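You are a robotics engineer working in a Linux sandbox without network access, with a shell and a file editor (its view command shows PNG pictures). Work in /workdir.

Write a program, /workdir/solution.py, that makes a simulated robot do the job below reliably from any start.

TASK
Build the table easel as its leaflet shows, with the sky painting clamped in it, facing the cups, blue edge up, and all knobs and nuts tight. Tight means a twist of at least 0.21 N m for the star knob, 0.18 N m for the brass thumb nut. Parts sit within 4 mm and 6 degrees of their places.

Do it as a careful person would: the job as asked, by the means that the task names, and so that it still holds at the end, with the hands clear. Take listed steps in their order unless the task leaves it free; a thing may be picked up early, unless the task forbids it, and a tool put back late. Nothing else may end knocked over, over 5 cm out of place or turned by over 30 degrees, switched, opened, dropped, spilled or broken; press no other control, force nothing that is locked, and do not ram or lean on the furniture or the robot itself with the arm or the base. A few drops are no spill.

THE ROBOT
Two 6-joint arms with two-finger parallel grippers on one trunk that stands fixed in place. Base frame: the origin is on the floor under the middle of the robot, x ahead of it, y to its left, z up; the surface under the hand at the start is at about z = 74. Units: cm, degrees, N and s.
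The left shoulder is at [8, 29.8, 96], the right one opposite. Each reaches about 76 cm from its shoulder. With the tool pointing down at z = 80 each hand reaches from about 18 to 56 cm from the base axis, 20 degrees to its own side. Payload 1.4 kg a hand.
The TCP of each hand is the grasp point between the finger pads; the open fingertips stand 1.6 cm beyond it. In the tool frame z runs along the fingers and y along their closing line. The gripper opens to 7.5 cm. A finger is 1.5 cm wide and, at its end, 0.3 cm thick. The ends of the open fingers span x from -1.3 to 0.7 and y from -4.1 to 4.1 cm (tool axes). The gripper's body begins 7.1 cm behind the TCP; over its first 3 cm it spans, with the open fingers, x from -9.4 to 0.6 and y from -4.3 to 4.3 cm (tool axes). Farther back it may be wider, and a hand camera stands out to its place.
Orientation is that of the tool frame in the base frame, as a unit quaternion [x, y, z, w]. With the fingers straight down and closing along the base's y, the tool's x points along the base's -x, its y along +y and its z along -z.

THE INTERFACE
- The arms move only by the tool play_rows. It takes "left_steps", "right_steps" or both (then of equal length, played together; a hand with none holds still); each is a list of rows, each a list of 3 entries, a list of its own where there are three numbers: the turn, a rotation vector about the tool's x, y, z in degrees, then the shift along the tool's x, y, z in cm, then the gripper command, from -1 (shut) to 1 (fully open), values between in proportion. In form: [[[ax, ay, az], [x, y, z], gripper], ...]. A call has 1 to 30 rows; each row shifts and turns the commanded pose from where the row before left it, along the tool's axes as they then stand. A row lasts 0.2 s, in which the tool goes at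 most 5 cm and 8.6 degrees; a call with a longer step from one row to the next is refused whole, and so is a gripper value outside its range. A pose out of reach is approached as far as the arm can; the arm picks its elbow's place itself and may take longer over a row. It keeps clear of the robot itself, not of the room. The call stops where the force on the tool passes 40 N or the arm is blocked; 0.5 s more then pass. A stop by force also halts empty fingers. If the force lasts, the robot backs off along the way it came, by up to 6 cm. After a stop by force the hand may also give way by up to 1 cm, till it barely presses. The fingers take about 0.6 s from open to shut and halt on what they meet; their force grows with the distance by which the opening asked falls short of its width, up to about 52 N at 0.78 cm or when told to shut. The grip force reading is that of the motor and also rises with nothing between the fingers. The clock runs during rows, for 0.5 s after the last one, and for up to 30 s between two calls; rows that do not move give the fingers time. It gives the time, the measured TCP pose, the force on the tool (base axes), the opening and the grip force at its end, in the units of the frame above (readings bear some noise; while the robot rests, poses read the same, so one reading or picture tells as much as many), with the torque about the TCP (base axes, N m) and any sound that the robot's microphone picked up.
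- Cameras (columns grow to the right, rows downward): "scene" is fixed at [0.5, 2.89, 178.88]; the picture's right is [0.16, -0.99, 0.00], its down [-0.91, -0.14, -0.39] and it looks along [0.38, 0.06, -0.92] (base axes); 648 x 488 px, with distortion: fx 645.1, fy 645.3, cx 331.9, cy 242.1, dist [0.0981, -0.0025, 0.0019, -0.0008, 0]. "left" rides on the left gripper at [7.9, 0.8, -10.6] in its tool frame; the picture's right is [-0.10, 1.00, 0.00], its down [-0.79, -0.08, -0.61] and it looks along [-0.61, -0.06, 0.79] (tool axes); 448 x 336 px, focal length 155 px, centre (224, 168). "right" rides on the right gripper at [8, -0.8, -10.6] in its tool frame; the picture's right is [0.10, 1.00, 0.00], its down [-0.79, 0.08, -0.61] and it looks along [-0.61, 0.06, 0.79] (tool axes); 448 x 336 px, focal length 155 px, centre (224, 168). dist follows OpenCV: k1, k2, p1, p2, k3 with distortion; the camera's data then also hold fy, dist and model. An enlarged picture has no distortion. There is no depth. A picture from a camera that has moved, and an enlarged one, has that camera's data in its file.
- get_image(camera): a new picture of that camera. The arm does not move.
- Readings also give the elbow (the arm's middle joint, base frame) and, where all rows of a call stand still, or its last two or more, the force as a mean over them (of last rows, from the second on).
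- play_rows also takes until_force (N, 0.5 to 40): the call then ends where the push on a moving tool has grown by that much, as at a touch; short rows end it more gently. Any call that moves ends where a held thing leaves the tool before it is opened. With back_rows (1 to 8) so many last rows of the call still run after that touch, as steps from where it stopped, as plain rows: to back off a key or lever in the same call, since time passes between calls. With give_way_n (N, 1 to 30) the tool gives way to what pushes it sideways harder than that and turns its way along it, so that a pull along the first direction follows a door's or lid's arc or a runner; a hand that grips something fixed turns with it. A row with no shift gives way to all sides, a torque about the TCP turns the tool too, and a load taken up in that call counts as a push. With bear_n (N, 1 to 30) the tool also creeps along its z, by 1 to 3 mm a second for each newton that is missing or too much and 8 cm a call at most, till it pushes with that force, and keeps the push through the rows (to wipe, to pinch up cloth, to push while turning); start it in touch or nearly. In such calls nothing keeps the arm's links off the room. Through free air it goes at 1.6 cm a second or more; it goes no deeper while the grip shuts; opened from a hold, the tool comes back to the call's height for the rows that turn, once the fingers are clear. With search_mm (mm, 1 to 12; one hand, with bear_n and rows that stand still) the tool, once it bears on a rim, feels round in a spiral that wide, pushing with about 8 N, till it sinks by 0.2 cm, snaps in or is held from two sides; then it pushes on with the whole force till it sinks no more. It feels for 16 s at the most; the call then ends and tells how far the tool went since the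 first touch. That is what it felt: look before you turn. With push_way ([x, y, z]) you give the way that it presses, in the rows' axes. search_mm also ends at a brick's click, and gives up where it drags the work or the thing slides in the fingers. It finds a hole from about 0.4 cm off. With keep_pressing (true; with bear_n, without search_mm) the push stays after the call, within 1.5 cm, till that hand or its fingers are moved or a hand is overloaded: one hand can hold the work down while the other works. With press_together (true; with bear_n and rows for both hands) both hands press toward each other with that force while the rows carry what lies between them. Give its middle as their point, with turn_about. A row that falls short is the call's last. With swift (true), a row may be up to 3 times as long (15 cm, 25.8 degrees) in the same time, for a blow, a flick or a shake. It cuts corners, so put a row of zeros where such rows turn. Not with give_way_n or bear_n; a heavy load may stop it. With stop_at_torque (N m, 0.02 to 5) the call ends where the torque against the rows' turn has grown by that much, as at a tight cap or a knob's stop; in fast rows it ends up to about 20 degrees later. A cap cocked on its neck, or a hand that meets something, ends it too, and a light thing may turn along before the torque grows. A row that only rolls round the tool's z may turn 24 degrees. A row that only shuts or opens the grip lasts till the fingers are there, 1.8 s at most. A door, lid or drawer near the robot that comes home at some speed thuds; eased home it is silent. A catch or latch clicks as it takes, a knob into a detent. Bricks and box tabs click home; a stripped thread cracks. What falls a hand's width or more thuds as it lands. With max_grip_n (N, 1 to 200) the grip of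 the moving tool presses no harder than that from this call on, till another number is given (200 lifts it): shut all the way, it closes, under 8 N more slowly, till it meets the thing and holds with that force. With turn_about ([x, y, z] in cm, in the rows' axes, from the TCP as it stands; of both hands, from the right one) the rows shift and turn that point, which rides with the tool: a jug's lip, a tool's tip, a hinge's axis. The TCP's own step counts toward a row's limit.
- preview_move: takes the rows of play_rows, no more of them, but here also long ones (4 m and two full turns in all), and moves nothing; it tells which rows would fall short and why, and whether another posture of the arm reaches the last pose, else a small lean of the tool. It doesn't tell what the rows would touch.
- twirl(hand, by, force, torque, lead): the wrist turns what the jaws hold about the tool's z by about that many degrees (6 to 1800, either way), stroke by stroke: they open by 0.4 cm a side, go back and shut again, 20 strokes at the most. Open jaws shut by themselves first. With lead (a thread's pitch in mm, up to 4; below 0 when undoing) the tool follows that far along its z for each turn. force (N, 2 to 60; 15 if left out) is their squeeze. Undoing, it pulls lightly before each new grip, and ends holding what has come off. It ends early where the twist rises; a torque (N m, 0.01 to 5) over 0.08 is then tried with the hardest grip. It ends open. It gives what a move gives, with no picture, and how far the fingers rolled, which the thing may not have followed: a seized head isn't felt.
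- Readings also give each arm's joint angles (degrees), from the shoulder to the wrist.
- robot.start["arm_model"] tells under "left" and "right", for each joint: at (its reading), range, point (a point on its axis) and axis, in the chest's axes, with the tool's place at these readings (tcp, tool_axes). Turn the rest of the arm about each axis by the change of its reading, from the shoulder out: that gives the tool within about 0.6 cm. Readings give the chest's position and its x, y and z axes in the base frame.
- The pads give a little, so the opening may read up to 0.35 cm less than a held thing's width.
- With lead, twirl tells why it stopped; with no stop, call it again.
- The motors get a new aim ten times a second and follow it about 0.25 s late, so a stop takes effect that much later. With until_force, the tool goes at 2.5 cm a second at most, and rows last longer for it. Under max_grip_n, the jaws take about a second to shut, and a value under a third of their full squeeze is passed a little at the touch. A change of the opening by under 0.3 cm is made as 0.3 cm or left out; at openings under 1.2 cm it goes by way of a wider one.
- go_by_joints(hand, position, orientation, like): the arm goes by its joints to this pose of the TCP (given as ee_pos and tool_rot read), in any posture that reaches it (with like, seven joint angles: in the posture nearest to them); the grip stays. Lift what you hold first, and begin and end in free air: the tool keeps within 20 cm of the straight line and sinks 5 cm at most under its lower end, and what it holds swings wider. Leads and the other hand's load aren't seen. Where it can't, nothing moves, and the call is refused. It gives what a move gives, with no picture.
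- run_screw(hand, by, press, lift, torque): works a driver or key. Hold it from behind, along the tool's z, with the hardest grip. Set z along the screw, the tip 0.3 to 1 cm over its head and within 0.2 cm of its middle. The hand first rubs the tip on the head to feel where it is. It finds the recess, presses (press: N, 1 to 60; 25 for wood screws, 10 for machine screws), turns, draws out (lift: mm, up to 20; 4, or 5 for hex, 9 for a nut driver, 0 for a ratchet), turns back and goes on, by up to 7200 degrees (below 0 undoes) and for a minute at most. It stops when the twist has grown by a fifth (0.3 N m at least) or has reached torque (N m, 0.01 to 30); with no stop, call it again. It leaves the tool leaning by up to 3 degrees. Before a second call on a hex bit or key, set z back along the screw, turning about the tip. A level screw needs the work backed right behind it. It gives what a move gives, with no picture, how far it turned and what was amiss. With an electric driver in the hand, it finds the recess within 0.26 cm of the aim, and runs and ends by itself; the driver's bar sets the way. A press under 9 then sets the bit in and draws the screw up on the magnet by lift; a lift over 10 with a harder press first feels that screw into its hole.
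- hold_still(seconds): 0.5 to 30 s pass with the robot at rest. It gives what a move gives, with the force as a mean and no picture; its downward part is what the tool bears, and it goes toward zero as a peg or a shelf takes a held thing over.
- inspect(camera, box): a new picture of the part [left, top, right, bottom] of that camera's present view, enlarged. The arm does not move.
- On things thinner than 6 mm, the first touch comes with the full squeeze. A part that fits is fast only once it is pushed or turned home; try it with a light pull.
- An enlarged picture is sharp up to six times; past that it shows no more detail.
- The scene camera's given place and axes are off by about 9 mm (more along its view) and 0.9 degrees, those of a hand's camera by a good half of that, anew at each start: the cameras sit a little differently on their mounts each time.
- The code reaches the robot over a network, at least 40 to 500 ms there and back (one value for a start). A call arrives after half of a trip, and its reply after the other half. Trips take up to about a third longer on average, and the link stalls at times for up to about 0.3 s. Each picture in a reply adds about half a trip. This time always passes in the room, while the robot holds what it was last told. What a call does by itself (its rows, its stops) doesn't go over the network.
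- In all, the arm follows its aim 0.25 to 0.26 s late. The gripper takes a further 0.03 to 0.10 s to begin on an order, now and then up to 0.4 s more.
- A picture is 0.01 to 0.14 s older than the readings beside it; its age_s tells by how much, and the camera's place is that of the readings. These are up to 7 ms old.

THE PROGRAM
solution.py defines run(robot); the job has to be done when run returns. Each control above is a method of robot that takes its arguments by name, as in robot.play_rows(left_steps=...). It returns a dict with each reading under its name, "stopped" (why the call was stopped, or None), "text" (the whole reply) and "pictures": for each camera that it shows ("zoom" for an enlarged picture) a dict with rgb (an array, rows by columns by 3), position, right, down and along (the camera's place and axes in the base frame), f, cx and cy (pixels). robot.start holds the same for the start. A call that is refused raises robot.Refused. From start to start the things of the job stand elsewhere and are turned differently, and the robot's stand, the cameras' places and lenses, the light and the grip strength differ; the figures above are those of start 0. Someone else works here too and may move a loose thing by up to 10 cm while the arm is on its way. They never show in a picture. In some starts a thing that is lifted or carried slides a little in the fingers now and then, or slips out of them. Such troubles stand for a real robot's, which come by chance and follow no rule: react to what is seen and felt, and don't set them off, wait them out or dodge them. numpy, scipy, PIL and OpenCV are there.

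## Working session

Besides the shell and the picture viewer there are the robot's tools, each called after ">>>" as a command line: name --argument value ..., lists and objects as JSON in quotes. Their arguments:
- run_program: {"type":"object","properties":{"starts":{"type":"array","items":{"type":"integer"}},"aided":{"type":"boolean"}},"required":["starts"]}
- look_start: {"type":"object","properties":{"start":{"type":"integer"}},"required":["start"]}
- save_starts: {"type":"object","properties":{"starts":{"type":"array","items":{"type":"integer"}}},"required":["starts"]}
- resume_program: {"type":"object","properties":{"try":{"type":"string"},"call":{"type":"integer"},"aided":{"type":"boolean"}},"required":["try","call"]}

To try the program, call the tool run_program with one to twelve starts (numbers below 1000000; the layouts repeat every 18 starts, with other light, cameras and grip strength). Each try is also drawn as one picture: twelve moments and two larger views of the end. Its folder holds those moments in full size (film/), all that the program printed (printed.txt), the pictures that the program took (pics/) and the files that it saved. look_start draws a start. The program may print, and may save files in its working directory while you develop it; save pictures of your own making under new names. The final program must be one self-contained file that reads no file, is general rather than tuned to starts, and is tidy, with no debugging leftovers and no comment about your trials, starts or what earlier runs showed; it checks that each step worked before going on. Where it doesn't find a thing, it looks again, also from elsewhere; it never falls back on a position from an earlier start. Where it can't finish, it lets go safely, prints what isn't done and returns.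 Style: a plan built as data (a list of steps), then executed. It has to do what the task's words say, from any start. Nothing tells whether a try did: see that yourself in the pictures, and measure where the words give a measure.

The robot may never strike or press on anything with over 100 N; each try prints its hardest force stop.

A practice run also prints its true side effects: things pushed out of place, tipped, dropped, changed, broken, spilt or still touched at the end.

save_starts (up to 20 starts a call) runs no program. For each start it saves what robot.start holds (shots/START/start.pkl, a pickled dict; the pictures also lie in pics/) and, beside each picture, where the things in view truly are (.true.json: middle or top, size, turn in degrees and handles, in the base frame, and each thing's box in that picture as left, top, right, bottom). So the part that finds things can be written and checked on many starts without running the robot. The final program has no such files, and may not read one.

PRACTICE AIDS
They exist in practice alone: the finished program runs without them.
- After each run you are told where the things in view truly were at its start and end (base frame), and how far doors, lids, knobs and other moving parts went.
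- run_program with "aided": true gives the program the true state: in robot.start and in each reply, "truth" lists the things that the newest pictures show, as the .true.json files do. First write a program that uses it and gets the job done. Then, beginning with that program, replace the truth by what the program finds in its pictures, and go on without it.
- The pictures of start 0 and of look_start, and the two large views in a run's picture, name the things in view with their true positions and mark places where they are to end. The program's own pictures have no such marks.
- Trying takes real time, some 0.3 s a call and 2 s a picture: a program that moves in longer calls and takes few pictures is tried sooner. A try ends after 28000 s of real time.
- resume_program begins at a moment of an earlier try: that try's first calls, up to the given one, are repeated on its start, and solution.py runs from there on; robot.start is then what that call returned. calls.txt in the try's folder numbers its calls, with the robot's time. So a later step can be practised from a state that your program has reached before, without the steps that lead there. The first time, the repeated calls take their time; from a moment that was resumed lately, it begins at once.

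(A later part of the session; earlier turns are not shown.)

View /workdir/runs/049_start234/film.png

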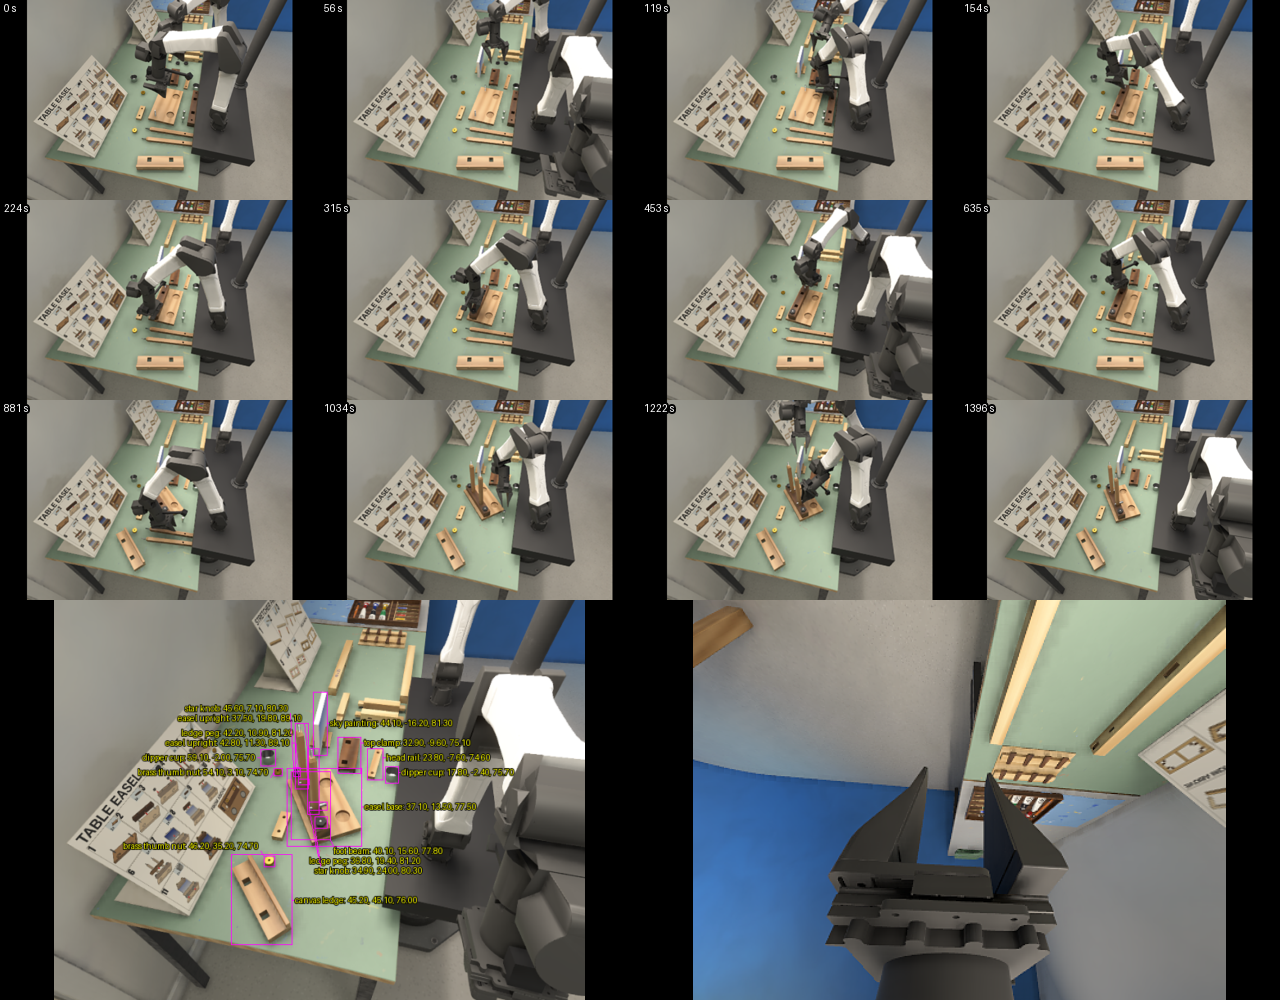

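View /workdir/runs/049_start239/film.png

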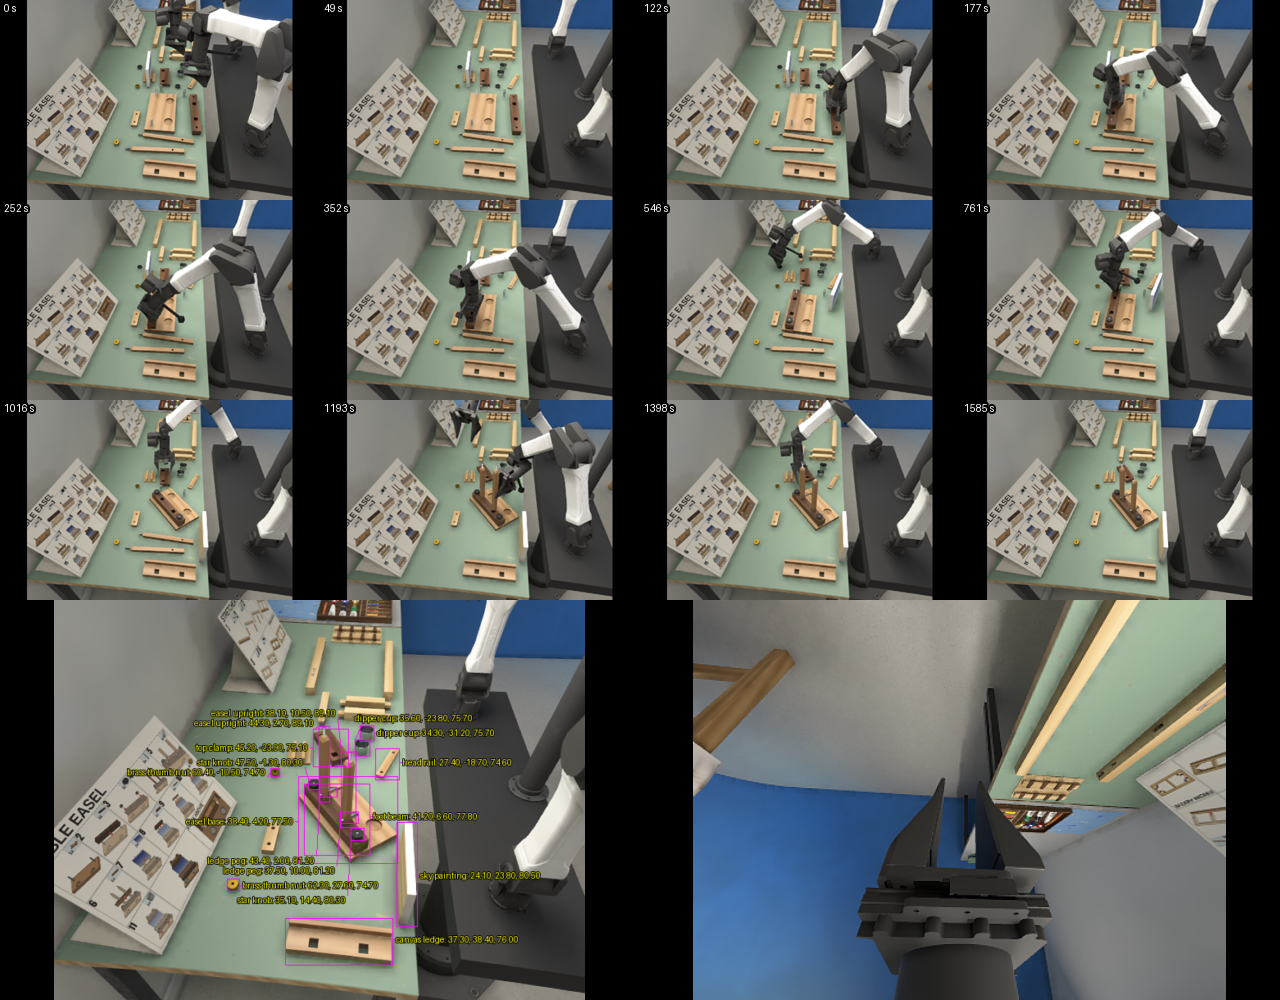

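View /workdir/runs/049_start238/film.png

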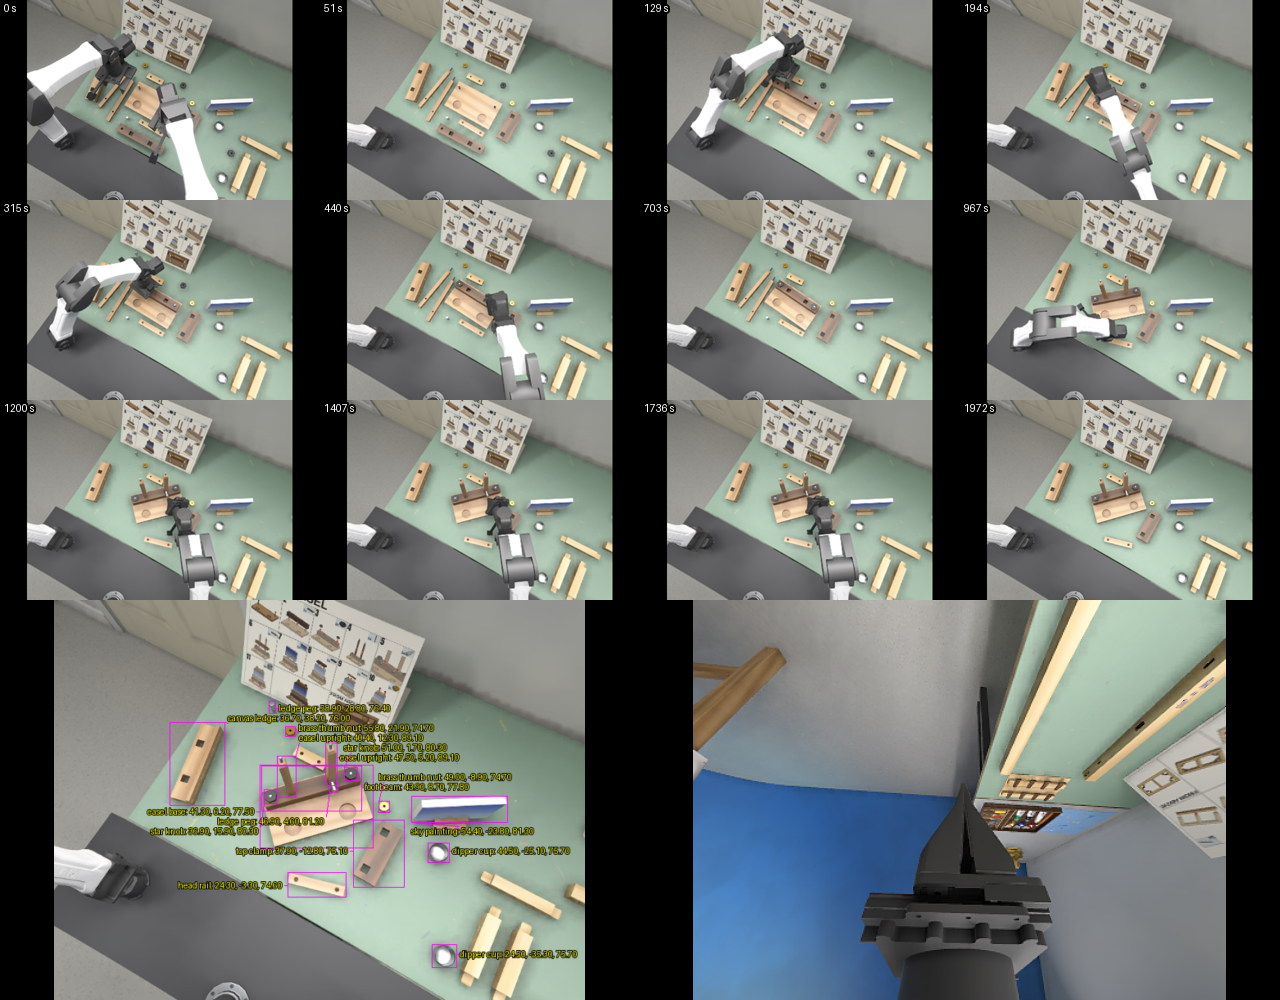

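```bash
cd /workdir; wc -l src/*.py; cat src/l_build.py
```

```text
   156 src/a_geom.py
   142 src/b_shape.py
    88 src/c_parts.py
   225 src/d_view.py
   178 src/e_arm.py
    79 src/f_plan.py
   198 src/g_find.py
   269 src/h_shop.py
   149 src/i_scout.py
   182 src/j_grasp.py
   388 src/k_carry.py
   494 src/l_build.py
    60 src/z_run.py
  2608 total


# ---------------------------------------------------------------- putting the easel together

# A seat: the part's pose in the base's axes, the way out, how far out the part first meets its mate, how far it is
# pushed at the first try, how far out it stays till it is screwed down, and the uprights that it hangs on.
Seat = collections.namedtuple("Seat", "kind pose way depth bite rest posts")
FOOT = BOARD + BEAM - SOCKET
PEG_Y, PEG_Z = STUD_Y + PEG_SHANK - 0.9, FOOT + CROSS_HOLE
LEDGE_Z = PEG_Z + 0.7
CANVAS_Z = LEDGE_Z + LEDGE
CLAMP_Z = CANVAS_Z + 12.3
RAIL_Z = FOOT + POST_TOP
TIP_Z = FOOT + POST_TIP
SEATS = {"foot beam": Seat("beam", shift(0, STUD_Y, BOARD), Z, STUD_TOP - BOARD, 0.8, 0, ()),
         "ledge": Seat("ledge", shift(0, STUD_Y - LEDGE_Y, LEDGE_Z), Z, TIP_Z - LEDGE_Z, 3.6, 0, (-1, 1)),
         "painting": Seat("painting", shift(0, STUD_Y - 1.85, CANVAS_Z), Z, 1.8, 0.8, 0, (-1, 1)),
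         "top clamp": Seat("clamp", shift(0, STUD_Y - CLAMP_Y, CLAMP_Z), Z, TIP_Z - CLAMP_Z, 4.0, 0, (-1, 1)),
         "head rail": Seat("rail", shift(0, STUD_Y, RAIL_Z), Z, TIP_Z - RAIL_Z, 0.8, 0, (-1, 1))}
for hand, sign in (("left", -1), ("right", 1)):
    SEATS |= {hand + " knob": Seat("knob", shift(sign * STUD_X, STUD_Y, BOARD + BEAM), Z, STUD_TOP - BOARD - BEAM, 0.95, 0.75, ()),
              hand + " upright": Seat("upright", shift(sign * POST_X, STUD_Y, FOOT), Z, SOCKET, 0.8, 0, ()),
              hand + " peg": Seat("peg", shift(sign * POST_X, PEG_Y, PEG_Z) @ turn(X, 90), -Y, PEG_SHANK, 0.8, 0, (sign,)),
              hand + " nut": Seat("nut", shift(sign * POST_X, STUD_Y, RAIL_Z + 1.2), Z, TIP_Z - RAIL_Z - 1.08, 0.72, 0.6, (sign,)),
              hand + " cup": Seat("cup", shift(sign * WELL_X, WELL_Y, BOARD - WELL_DEPTH), Z, WELL_DEPTH, 0.8, 0, ())}
POSTS = {-1: "left upright", 1: "right upright"}
# Where to try for the way in, toward the shoulder and sideways.
TRIALS = np.array([(0, 0), (0.1, 0), (0, 0), (0.03, 0.1), (0.03, -0.1), (-0.1, 0), (0.14, 0.1), (0.14, -0.1), (0.2, 0),
                   (-0.08, 0.12), (-0.08, -0.12), (0, 0.2), (0, -0.2), (-0.2, 0)])
MOUTH = {"knob": 3.0, "nut": 2.5, "peg": 2.5, "upright": 3.0, "cup": 3.5}
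WIGGLES = {"peg": (0.25, 0.15, 0), "upright": (0.05, 0.05, 1.5)}
SINKS = {"upright": 2.0}
SHORT = {"upright": 0.18, "nut": 0.22, "cup": 0.08}
STRETCH = {"nut": (2, 1)}
STANDOFF = collections.defaultdict(lambda: np.zeros(3), painting=-2.5 * Y)
WATCHED = ("upright", "peg", "cup", "nut")
PLAIN = {"nut": 0.65, "knob": 0.52}
PRESS = {"ledge": [(x, -2.3, 3.97) for x in (0, -3, 3)], "clamp": [(0, CLAMP_Y, 2.3)], "cup": [apply(T, (2.1, 0, 3.4)) for T in ROUND[::2]]}
HOPELESS = 80.0
TWIST = {"knob": 0.27, "nut": 0.25}
SWAYING = ("upright", "peg", "ledge", "painting", "clamp", "rail", "nut")


def along(seat, far):
    """How far a part may be off along its way into the seat."""
    return far * np.r_[0, 0, 0, seat.way][:, None]


def way_in(seat, base):
    """The offsets through which a part comes to its seat."""
    outs = np.outer(np.linspace(seat.depth + 1.2, seat.rest, 3 + int(seat.depth / 5)), seat.way)
    outs[0] += STANDOFF[seat.kind]
    return np.array([shift(*(base[:3, :3] @ out)) for out in outs])


class Builder(Carrier):
    """Sets the parts into their seats."""

    def __init__(self, robot):
        super().__init__(robot)
        self.seated = {}

    def site(self, seat, out=0.0):
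        """Where the seat's part belongs when it is this far out of its seat, going by how its bearers truly stand."""
        T = shift(*(seat.way * out)) @ seat.pose
        if seat.kind == "upright":
            return self.base.T @ shift(*(self.seated["foot beam"].local - SEATS["foot beam"].pose)[:2, 3]) @ T
        height = min(T[2, 3] - FOOT, POST_TIP)
        posts = [(k, self.seated[POSTS[k]]) for k in seat.posts if POSTS[k] in self.seated]
        if posts:
            off = np.array([apply(post.local, (0, 0, height)) - (k * POST_X, STUD_Y, FOOT + height) for k, post in posts])
            yaw = math.degrees((off[1, 1] - off[0, 1]) / (2 * POST_X)) if len(off) == 2 else wrap(heading(posts[0][1].local), 180)
            T = shift(*off.mean(0)) @ turn(Z, yaw, (np.mean(seat.posts) * POST_X, STUD_Y, 0)) @ T
        return self.base.T @ T

    def out_of(self, seat, part):
        return float((inv(self.base.T)[:3, :3] @ (part.T - self.site(seat))[:3, 3]) @ seat.way)

    def puts(self, seat, obstacles):
        return options(self.arms, seat.kind, self.site(seat), way_in(seat, self.base.T), obstacles)

    def fallen(self, part):
        if part not in self.seated.values():
            return super().fallen(part)
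        part.attach(self.base)
        raise Trouble("the fingers slid off the %s" % part.kind)

    def look(self, *where, **how):
        views = super().look(*where, **how)
        for name in POSTS.values():
            if name in self.seated:
                self.seek(views, self.seated[name], play((1.5, 1.5, 0)), least=0.65)
        return views

    def jolt(self, size=1.0):
        """The easel may have slid, and its uprights swayed with all that they bear, under a touch."""
        self.doubt.widen(self.base, size * LYING * (1.5, 0.4, 0.4))
        sway, size = {}, min(size, 1)
        for thing in self.seated.values():
            if thing.kind in SWAYING:
                height, post = thing.local[2, 3] - FOOT, thing.kind == "upright"
                sway[thing] = size * math.radians(0.7) * np.array([(1, 0), (0, post), (0, 0), (0, height), (-height, 0), (0, 0)])
                own = play((0.5, 0.5, 0.3)) * (0.3 if "top clamp" in self.seated else 1) if post else play((0.6, 0.3, 0.2), 0.03)
                self.doubt.widen(thing, size * own)
        self.doubt.widen_together(sway)

    # -- making room

    def fitting(self, seats):
        """For each seat, the tool poses of each grasp (in the base's axes) with which the hand has room on the easel."""
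        ghosts, fits = self.ghosts(self.base, np.eye(4)), []
        for seat in seats:
            handling, fit = HANDLING[seat.kind], {}
            for held in handling.grasps:
                points, pad = self.arms[0].outline(held.opening)
                runs = way_in(seat, np.eye(4)) @ seat.pose @ handling.turns[:, None] @ held.pose
                fit[held] = runs[[clearance(np.vstack([apply(T, points) for T in run]), ghosts, np.tile(pad, len(run)), -0.6) > 0
                                  for run in runs]][:, [0, -1]]
            fits.append({held: runs for held, runs in fit.items() if len(runs)})
            ghosts.append(ghost(seat.kind, seat.pose))
        return fits

    def plan_place(self, seats, stuck):
        """The pick and put that stand the easel best for the work that is left, and the puts of the loose parts in the way there."""
        parts = {kind: iter(self.loose(kind)) for kind in HANDLING}
        parts = [next(parts[seat.kind]) for seat in seats]
        picks = [self.picks(part, parts + self.fixtures) for part in parts]
        here, holds = self.base.T, self.picks(self.base, self.fixed_things())
        shut_in = [part for part in parts if not self.picks(part, self.fixed_things())]
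        spots = np.array([on_table(x, y, yaw) for x in range(32, 45, 2) for y in range(-8, 27, 2) for yaw in range(-130, -49, 10)])
        spots = np.r_[[here], spots[self.free_spots(self.base, spots, self.fixtures, 1.5)]]
        crowd = np.array([~self.free_spots(self.base, spots, [part], 1.5) for part in parts]).T & (np.arange(len(spots)) > 0)[:, None]
        moves = 5 + crowd @ [RELAY[part.kind] + 30 * (not found) for part, found in zip(parts, picks)]
        totals = moves + 2 * np.min([np.full(len(spots), np.inf)] + [ease(*key, "base", spots, LIFT)[:, 0] for key in holds], 0)
        totals[0] = moves[0] = 0
        awkward = 1.5 * np.maximum(0, spots[:, 0, 3] - 41) + 10 * np.maximum(0, -spots[:, 0, 0] - 0.2)
        totals, moves = totals + awkward, moves + awkward

        def fetching(seat, key, found, ghosts=()):
            free = key in found and (not ghosts or found[key].room(ghosts) > 0.5)
            handed_over = seat.kind in ("ledge", "upright") and not any(arm is key[0] for arm, _ in found)
            return key[1].cost + min(found[key].cost if free else math.inf, RELAY[seat.kind] + 20 * handed_over)

        for seat, found, fit in zip(seats, picks, self.fitting(seats)):
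            costs = [fetching(seat, (arm, held), found) + strain(arm, spots[:, None, None] @ runs).min(1)
                     for arm in self.arms for held, runs in fit.items()]
            totals += np.min([np.full(len(spots), HOPELESS)] + costs, 0)
        best = (math.inf, (None, None), {})
        for _ in range(25):
            k = totals.argmin()
            if totals[k] > best[0] - 3:
                break
            ghosts, wishes = self.ghosts(self.base, spots[k]), {}
            cut_off = [bool(k and found) and all(option.room(ghosts) < 0.5 for option in found.values()) for found in picks]
            blockers = list(itertools.compress(parts, crowd[k] | cut_off))
            others = [part for part in parts if part not in blockers]
            cost, *move = best_pair(holds, options(self.arms, "base", spots[k], LIFT, others + self.fixtures)) if k else (0, None, None)
            cost += moves[k] + sum(20 * (part in shut_in) + HOPELESS * (part in stuck) for part in blockers)
            for seat, part, found in zip(seats, parts, picks):
                if cost < best[0]:
                    others = [other for other in others if other is not part]
                    puts = options(self.arms, seat.kind, spots[k] @ seat.pose, way_in(seat, spots[k]), others + ghosts + self.fixtures)
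                    cost += min([HOPELESS] + [put.cost + fetching(seat, key, found, ghosts) for key, put in puts.items()])
                    ghosts.append(ghost(seat.kind, spots[k] @ seat.pose))
                    wishes[part] = puts
            note("place", fmt(spots[k]), round(totals[k], 1), round(cost, 1), [part.kind for part in blockers])
            if cost < best[0] and all(part in shut_in or self.plan_stow(part, move, spots[k], ghosts=ghosts[:-len(seats)])[0]
                                      for part in blockers):
                best = (cost, move, {part: wishes[part] for part in blockers})
            totals[np.r_[k == 0, np.abs(spots[1:] - spots[k])[:, :2].max(1) @ (10, 0, 0, 1) < 3]] = np.inf
        return best[1:]

    def gather(self):
        """Bring the parts that lie under the stand or too far off to where a hand can take them."""
        self.empty_hands()
        for part in self.parts:
            for _ in range(8):
                spare = 0.7 * X * (part.T[0, 3] > MIDWAY and not is_small(part))
                if part.parent or self.picks_after(part, spare, self.fixtures) or not self.free_up(part):
                    break

    def face_easel(self, names):
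        """Stand the easel where the hands can get at these seats."""
        self.empty_hands()
        stuck = []
        for last in (False, False, False, True):
            move, blockers = self.plan_place([SEATS[name] for name in names], stuck)
            shut_in = [part for part in blockers if part not in stuck and not self.picks(part, self.fixed_things())]
            if last or not shut_in:
                break
            if not self.free_up(shut_in[0], True):
                stuck.append(shut_in[0])
        for part, puts in blockers.items():
            pick, put = self.plan_stow(part, move, move[1].pose, puts, self.ghosts(self.base, move[1].pose))
            if pick:
                self.shift_part(part, pick, put)
            elif not self.free_spots(self.base, move[1].pose[None], [part], 0.5)[0]:
                raise Trouble("the %s can't be moved out of the easel's way" % part.kind)
        if move[0]:
            self.shift_part(self.base, *move)

    def lay_ready(self, names):
        """Lay out afresh those parts that could not go straight from where they lie into these seats."""
        self.empty_hands()
        parts, ghosts, used, spared = {kind: iter(self.loose(kind)) for kind in HANDLING}, [], [], []
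        for seat in (SEATS[name] for name in names):
            part = next(parts[seat.kind])
            for _ in range(3):
                now, then = self.fixed_things(), self.fixed_things(used + [part]) + ghosts
                puts, later = self.puts(seat, then), self.picks(part, then)
                direct = best_pair(later, puts)[0]
                if direct < RELAY[seat.kind]:
                    break
                cost, pick, put = self.plan_relay(part, puts, now, then, spared)
                if not (pick or later):
                    cost, pick, put = self.plan_relay(part, any_hold(self.arms, seat.kind), now, then, spared, margin=MARGINS[1])
                note("relay", seat.kind, round(direct, 1), round(cost, 1))
                if cost + RELAY[seat.kind] - 2 < direct:
                    self.shift_part(part, pick, put)
                if pick or later or not self.free_up(part):
                    break
            spared += [option for option in best_pair(self.picks(part, then), puts)[1:] if option]
            ghosts.append(ghost(seat.kind, self.site(seat)))
            used.append(part)

    def fetch(self, seat):
        """Take hold of a part in a way that will serve at the seat; returns the hold that it is to have there."""
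        self.empty_hands(seat.kind)
        for _ in range(8):
            parts = [arm.load for arm in self.arms if arm.load] or self.loose(seat.kind)
            now, puts = self.fixed_things(), {part: self.puts(seat, self.fixed_things([part])) for part in parts}
            pairs = [best_pair(self.picks(part, now), puts[part]) + (part,) for part in parts]
            cost, pick, put, part = min(pairs, key=lambda item: item[0])
            if pick and cost > RELAY[seat.kind] + 5:
                better, *move = self.plan_relay(part, puts[part], now, now)
                if better + RELAY[seat.kind] < cost:
                    self.shift_part(part, *move)
                    continue
            if pick:
                note("choose", seat.kind, round(cost, 1), pick.arm.side, which(pick.grasp))
                self.pick(part, pick)
                return put
            if not any(self.bring_on(part, seat, puts[part]) for part in sorted(parts, key=lambda part: not self.picks(part, now))):
                break
        raise Trouble("no hand can bring the %s to its seat" % seat.kind)

    def bring_on(self, part, seat, puts):
        """Do something for a part that can't go straight from where it is to the seat; tells whether it did."""
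        now = self.fixed_things()
        picks = self.picks(part, now)
        idle = {arm for arm, _ in puts} - {arm for arm, _ in picks}
        for wish, margin in itertools.product((puts, any_hold(idle, part.kind)), MARGINS):
            _, pick, put = self.plan_relay(part, wish, now, now, margin=margin)
            if pick:
                self.shift_part(part, pick, put)
                return True
        return (puts and not picks and self.free_up(part)
                or self.make_way(part, lambda others: best_pair(self.picks(part, others), self.puts(seat, others))[1:], None))

    # -- fitting

    def insert(self, arm, seat, spin):
        """Bring the held part to its seat, find the way in and push it on till it may be let go."""
        part, wiggle = arm.load, WIGGLES.get(seat.kind)

        def goal(out):
            return self.site(seat, out) @ shift(*trial) @ spin @ turn(Y, tilt)

        def look(jolt=0.0):
            self.jolt(jolt)
            self.doubt.widen(part, jolt * play((0, 6 if seat.kind == "cup" else 1, 0), 0.02))
            mouth = box_corners(*both(MOUTH.get(seat.kind, 4.0), self.site(seat, seat.depth)[:3, 3]))
            near = seat.kind in MOUTH and self.other(arm).watching
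            self.look(arm, mouth if seat.kind in MOUTH else None, self.base, afar=mouth if near else np.r_[mouth, reach_of(part, 1.5)])
            note("seen", round(self.out_of(seat, part), 2), fmt(inv(goal(0)) @ part.T), fmt(self.base.T))
            return self.out_of(seat, part)

        def enter():
            self.close_in(arm, lambda: goal(seat.depth + 0.35) @ inv(part.local), look, 0.1)
            self.feed(arm, goal, seat.depth + 0.35, inside, *((26, wiggle) if wiggle else (10 + int(3 * seat.bite),)))
            note("entry", trial, inside, self.out_of(seat, part), fmt(inv(goal(0)) @ part.T))
            deep = look(1.0) < max(inside, seat.rest) + (0.45 if wiggle else 0.3)
            return deep and np.linalg.norm((inv(self.site(seat)) @ part.T)[:2, 3]) < (0.55 if is_small(part) else 0.8)

        def back_out(far):
            far = max(0, seat.depth + far - self.out_of(seat, part))
            self.glide(arm, shift(*(self.base.T[:3, :3] @ seat.way * far)) @ arm.tool.T, 0.6)

        trial, tilt, inside = TRIALS[0], 0.0, seat.depth - seat.bite
        # The wrist is soft: what it sets on a rim slides away from the shoulder, so some parts are aimed a little short.
        x, y = unit(apply(inv(self.site(seat)), shoulder(arm.side))[:2])
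        trials = (TRIALS * STRETCH.get(seat.kind, 1) + (SHORT.get(seat.kind, 0), 0)) @ [(x, y), (-y, x)]
        self.park(self.other(arm))
        self.travel(arm, shift(*(self.base.T[:3, :3] @ STANDOFF[seat.kind])) @ goal(seat.depth + 1.2) @ inv(part.local))
        if seat.kind in WATCHED:
            self.watch(arm, self.site(seat, seat.depth)[:3, 3])
        look(0.3)
        try:
            if gap_between(part.T, goal(seat.depth + 1.2))[0] > 0.6:
                self.close_in(arm, lambda: goal(seat.depth + 1.2) @ inv(part.local), look, 0.3, 1)
            for trial in trials[:2 if seat.kind == "cup" else None]:
                if enter():
                    break
                back_out(0.6)
                if not self.other(arm).watching:
                    self.watch(arm, self.site(seat, seat.depth)[:3, 3])
            else:
                raise Trouble("the %s does not go in" % part.kind)
        except Trouble:
            if arm.load:
                back_out(1.5)
            raise
        trial, out, stalls = TRIALS[0], self.out_of(seat, part), 0
        seen, last = out, SINKS.get(seat.kind, seat.rest)
        while out > last + 0.2 and stalls < {"peg": 8, "ledge": 5}.get(seat.kind, 3):
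            stop = out - 1.3 if out > last + 1.6 else last - 0.2
            self.feed(arm, goal, out, stop, *((24, np.multiply(0.7, wiggle)) if wiggle else (8,)))
            note("down", round(stop, 2), fmt(inv(goal(0)) @ part.T))
            stalled = self.out_of(seat, part) > max(stop, last) + 0.45
            out, stalls = stop, stalls + (stalled or stop < last)
            if stalled and seat.kind == "ledge":
                # Pushed at one end, it binds on the uprights like a drawer; that end has to lag behind.
                tilt = -0.11 * arm.grasp.pose[0, 3]
                self.feed(arm, goal, stop, self.out_of(seat, part) + 0.7, 8)
            if stalled or stop < last or stop < seen - 5 or seat.kind == "peg":
                out = seen = look(0.5)
                if stop < last and out < last + {"peg": 0.2, "clamp": 0.95, "upright": 0.5}.get(seat.kind, 0.35):
                    break

    def mount(self, name):
        """Fetch a part and leave it in the named seat."""
        seat = SEATS[name]
        if name not in self.seated:
            put = self.fetch(seat)
            arm, part = put.arm, put.arm.load
            spin = min(HANDLING[seat.kind].turns, key=lambda T: gap_between(self.site(seat) @ T, put.pose)[1])
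            try:
                self.insert(arm, seat, spin)
            except Lost as lost:
                if lost.body is not part or np.linalg.norm((part.T - self.site(seat))[:2, 3]) > 1:
                    raise
                # It has slipped right over its seat, so it may have dropped home.
                arm.load = part
                part.place(self.site(seat, seat.rest))
            except Trouble:
                self.misses[part, (arm, arm.taken_by)] += 1
                raise
            if seat.kind == "upright":
                self.release(arm, self.base, self.site(seat) @ spin, play(1, 0.03))
            else:
                tilts = (4, 4, 0) if seat.kind == "cup" else (1.2, 0.5, 0.5)
                out = self.out_of(seat, part)
                out = seat.rest if out > 1.5 and seat.kind in ("ledge", "clamp") else out
                self.release(arm, self.base, self.site(seat, out) @ spin, play(tilts, (0.08, 0.08, 0.2)))
            self.jolt(0.5)
            self.seated[name] = part
            self.withdraw(arm)
            self.verify(arm, name)
            if seat.kind == "upright" and not self.bottomed(arm, part):
                self.poke(part, [(0, 0, POST_TIP)], Z, 0.15)
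        self.snug(seat, self.seated[name])

    def verify(self, arm, name):
        """See that a part is in its seat, at need from a second side too; if it is not, it counts as loose again."""
        part = self.seated[name]
        for again in (False, True):
            if again:
                part.place(self.site(SEATS[name], SEATS[name].rest))
                self.doubt.widen(part, play(2, 0.2))
                self.watch(arm, part.T[:3, 3])
            views = self.look(arm, close_up(part), self.base, afar=reach_of(part, 3))
            self.seek(views, part, along(SEATS[name], 0.5), True)
            note("seated", name, fmt(inv(self.site(SEATS[name])) @ part.T), self.confirmed(views, part), self.confirmed(views, part, True), truths(self, part.kind))
            if self.confirmed(views, part, not is_small(part)) > PLAIN.get(part.kind, 0.45) - 0.07 * again:
                return
        del self.seated[name]
        raise Lost(self.fallen(part))

    def bottomed(self, arm, post):
        """Whether an upright's cross hole shows where it is when the foot stands on the socket's bottom."""
        hole = Body("hole", CROSS_RINGS, np.eye(4), post)
        share = self.supports([self.shoot(arm, reach_of(hole, 2))], [hole])[hole]
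        note("hole", share)
        return share[0] > 0.35

    def poke(self, part, points, side, far):
        """Push a part on the easel at one of these points from the given side of the base; returns the arm that did it."""
        normal = self.base.T[:3, :3] @ side
        touch = best_touch(self.arms, apply(part.T, points), normal, [-far * normal], self.fixed_things([part]), part)
        if touch is None:
            raise Trouble("no finger can get at the %s" % part.kind)
        self.touch(part, touch, normal, [-far * normal])
        return touch.arm

    def snug(self, seat, part):
        """See that a part which has been let go sits at the bottom of its seat, and coax it there if it doesn't."""
        points = np.array(PRESS.get(seat.kind, [(0, 0, part.shape.corners[:, 2].max())]))
        for trial in range(6):
            proud = (apply(inv(self.site(seat, seat.rest)) @ part.T, points) - points)[:, 2]
            if proud.max() < 0.27:
                return
            if seat.kind == "clamp" and trial % 3 != 2:
                arm = self.poke(self.seated["painting"], [(x, -0.9, z) for z in (9.5, 8) for x in (0, -4, 4)], -Y, 0.9 + 0.15 * trial)
            else:
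                arm = self.poke(part, points[proud > 0.8 * proud.max()], seat.way, proud.max() + 0.15)
            self.doubt.widen(part, np.c_[along(seat, 0.3), play((4, 4, 0)) * (seat.kind == "cup")])
            self.jolt()
            self.seek(self.look(arm, close_up(part), self.base), part, along(seat, 0.5), True)
            note("snug", round(self.out_of(seat, part), 2), truths(self, seat.kind))
        raise Trouble("the %s does not sit in its place" % part.kind)

    # -- screwing down

    def best_stroke(self, seat, part):
        """The arm, grasp and range of turn that serve best for turning a knob or nut on its stud."""
        best, obstacles, angles = (0, None), self.fixed_things([part]), np.arange(0, 360, 10)
        for arm, held in itertools.product(self.arms, HANDLING[part.kind].grasps):
            tools = np.array([[self.site(seat, out) @ turn(Z, angle) @ held.pose for out in (seat.rest + 2.2, 0.1)] for angle in angles])
            free = np.isfinite(strain(arm, tools))
            for k in np.flatnonzero(free):
                qs = np.array([arm.joints_for(T, 1) for T in tools[k]])
                free[k] = np.all(slack(qs) > (2, 7)) and arm.room(qs, held.opening, obstacles) > 0.1
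            for first in range(len(angles)):
                n = len(list(itertools.takewhile(bool, np.roll(free, -first))))
                span = min(10 * (n - 1), 170)
                worth = span / (1 + 0.15 * held.cost) + n / 10
                if span >= 30 and worth > best[0]:
                    middle = angles[first] + 5 * (n - 1)
                    best = (worth, (arm, held, middle + span / 2, middle - span / 2))
        if best[1] is None:
            raise Trouble("no hand can turn the %s" % part.kind)
        return best[1]

    def swing(self, arm, seat, G, outs, angles, degrees, **options):
        """Swing the tool, which is at G in a part's axes, about the seat's stud; tells whether it was stopped."""
        steps = np.linspace(0, 1, 2 + int(abs(angles[1] - angles[0]) / 10))
        aims = [self.reading_for(arm, self.site(seat, np.interp(s, (0, 0.15, 1), outs)) @ turn(Z, np.interp(s, (0, 1), angles)) @ G)
                for s in steps]
        return self.play(arm, paced([arm.aim] + aims, 3.0, degrees), swift=degrees > 8, **options)

    def tighten(self, name):
        """Screw a knob or nut down, stroke by stroke, till the twist has stopped the hand twice running."""
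        self.mount(name)
        seat, part = SEATS[name], self.seated[name]
        arm, held, start, end = self.best_stroke(seat, part)
        note("stroke", arm.side, fmt(held.pose), start, end)

        def ready(up=0.0):
            return self.site(seat, self.out_of(seat, part) + up) @ turn(Z, start) @ held.pose

        self.spread(arm, held.opening)
        self.travel(arm, ready(2.0))
        self.look(arm, reach_of(part, 2), self.base)
        self.close_in(arm, ready, lambda: self.look(arm, reach_of(part, 3), self.base, False), 0.15, 1)
        stops, turned = 0, 0.0
        for _ in range(int(3600 / (start - end)) + 6):
            out, before = self.out_of(seat, part), heading(self.base.T)
            near = out < 0.2 or turned > 1650
            try:
                self.clasp(arm, part, held)
            except Trouble:
                self.verify(arm, name)
                raise
            press, drop = (0.3 if near else 0.0), (start - end) / 3200
            stopped = self.swing(arm, seat, held.pose, (out, out - press, out - press - drop), (start, end),
                                 3.0 if stops else 5.0 if near else 13.0, stop_at_torque=TWIST[seat.kind] + 0.1 * (not near))
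            reached = end + wrap(heading(inv(self.site(seat)) @ part.T) - end - 120) + 120
            turned += start - reached
            out = max(0.0, out - (start - reached) / 3200)
            self.release(arm, self.base, self.site(seat, out), play(0, (0.02, 0.02, 0.06)))
            self.jolt(0.4)
            self.swing(arm, seat, held.pose, (out, out, out), (reached, start), 18.0)
            self.look(arm, reach_of(part, 3), self.base, False)
            dragged = wrap(before - heading(self.base.T))
            note("turned", round(turned), round(start - reached), "out %.2f" % self.out_of(seat, part), "dragged %.1f" % dragged,
                 stopped and stopped[:70], fmt(inv(ready()) @ arm.tool.T), fmt(self.base.T))
            low = self.out_of(seat, part) < 0.25
            if low and (dragged > 5 or stopped and stops and start - reached < 35):
                note("tight", name, truths(self, seat.kind))
                return self.withdraw(arm)
            stops = stops + 1 if stopped and low else 0
            if gap_between(arm.tool.T, ready())[0] > 0.15:
                self.settle(arm, ready(), close=0.15)
        self.withdraw(arm)
        raise Trouble("the %s does not get tight" % name)

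    # -- ending

    def stand_clear(self):
        """Put down whatever is still held, and take the hands away."""
        self.empty_hands()
        for arm in self.arms:
            self.draw_off(arm, arm.gap)
            self.park(arm)
```

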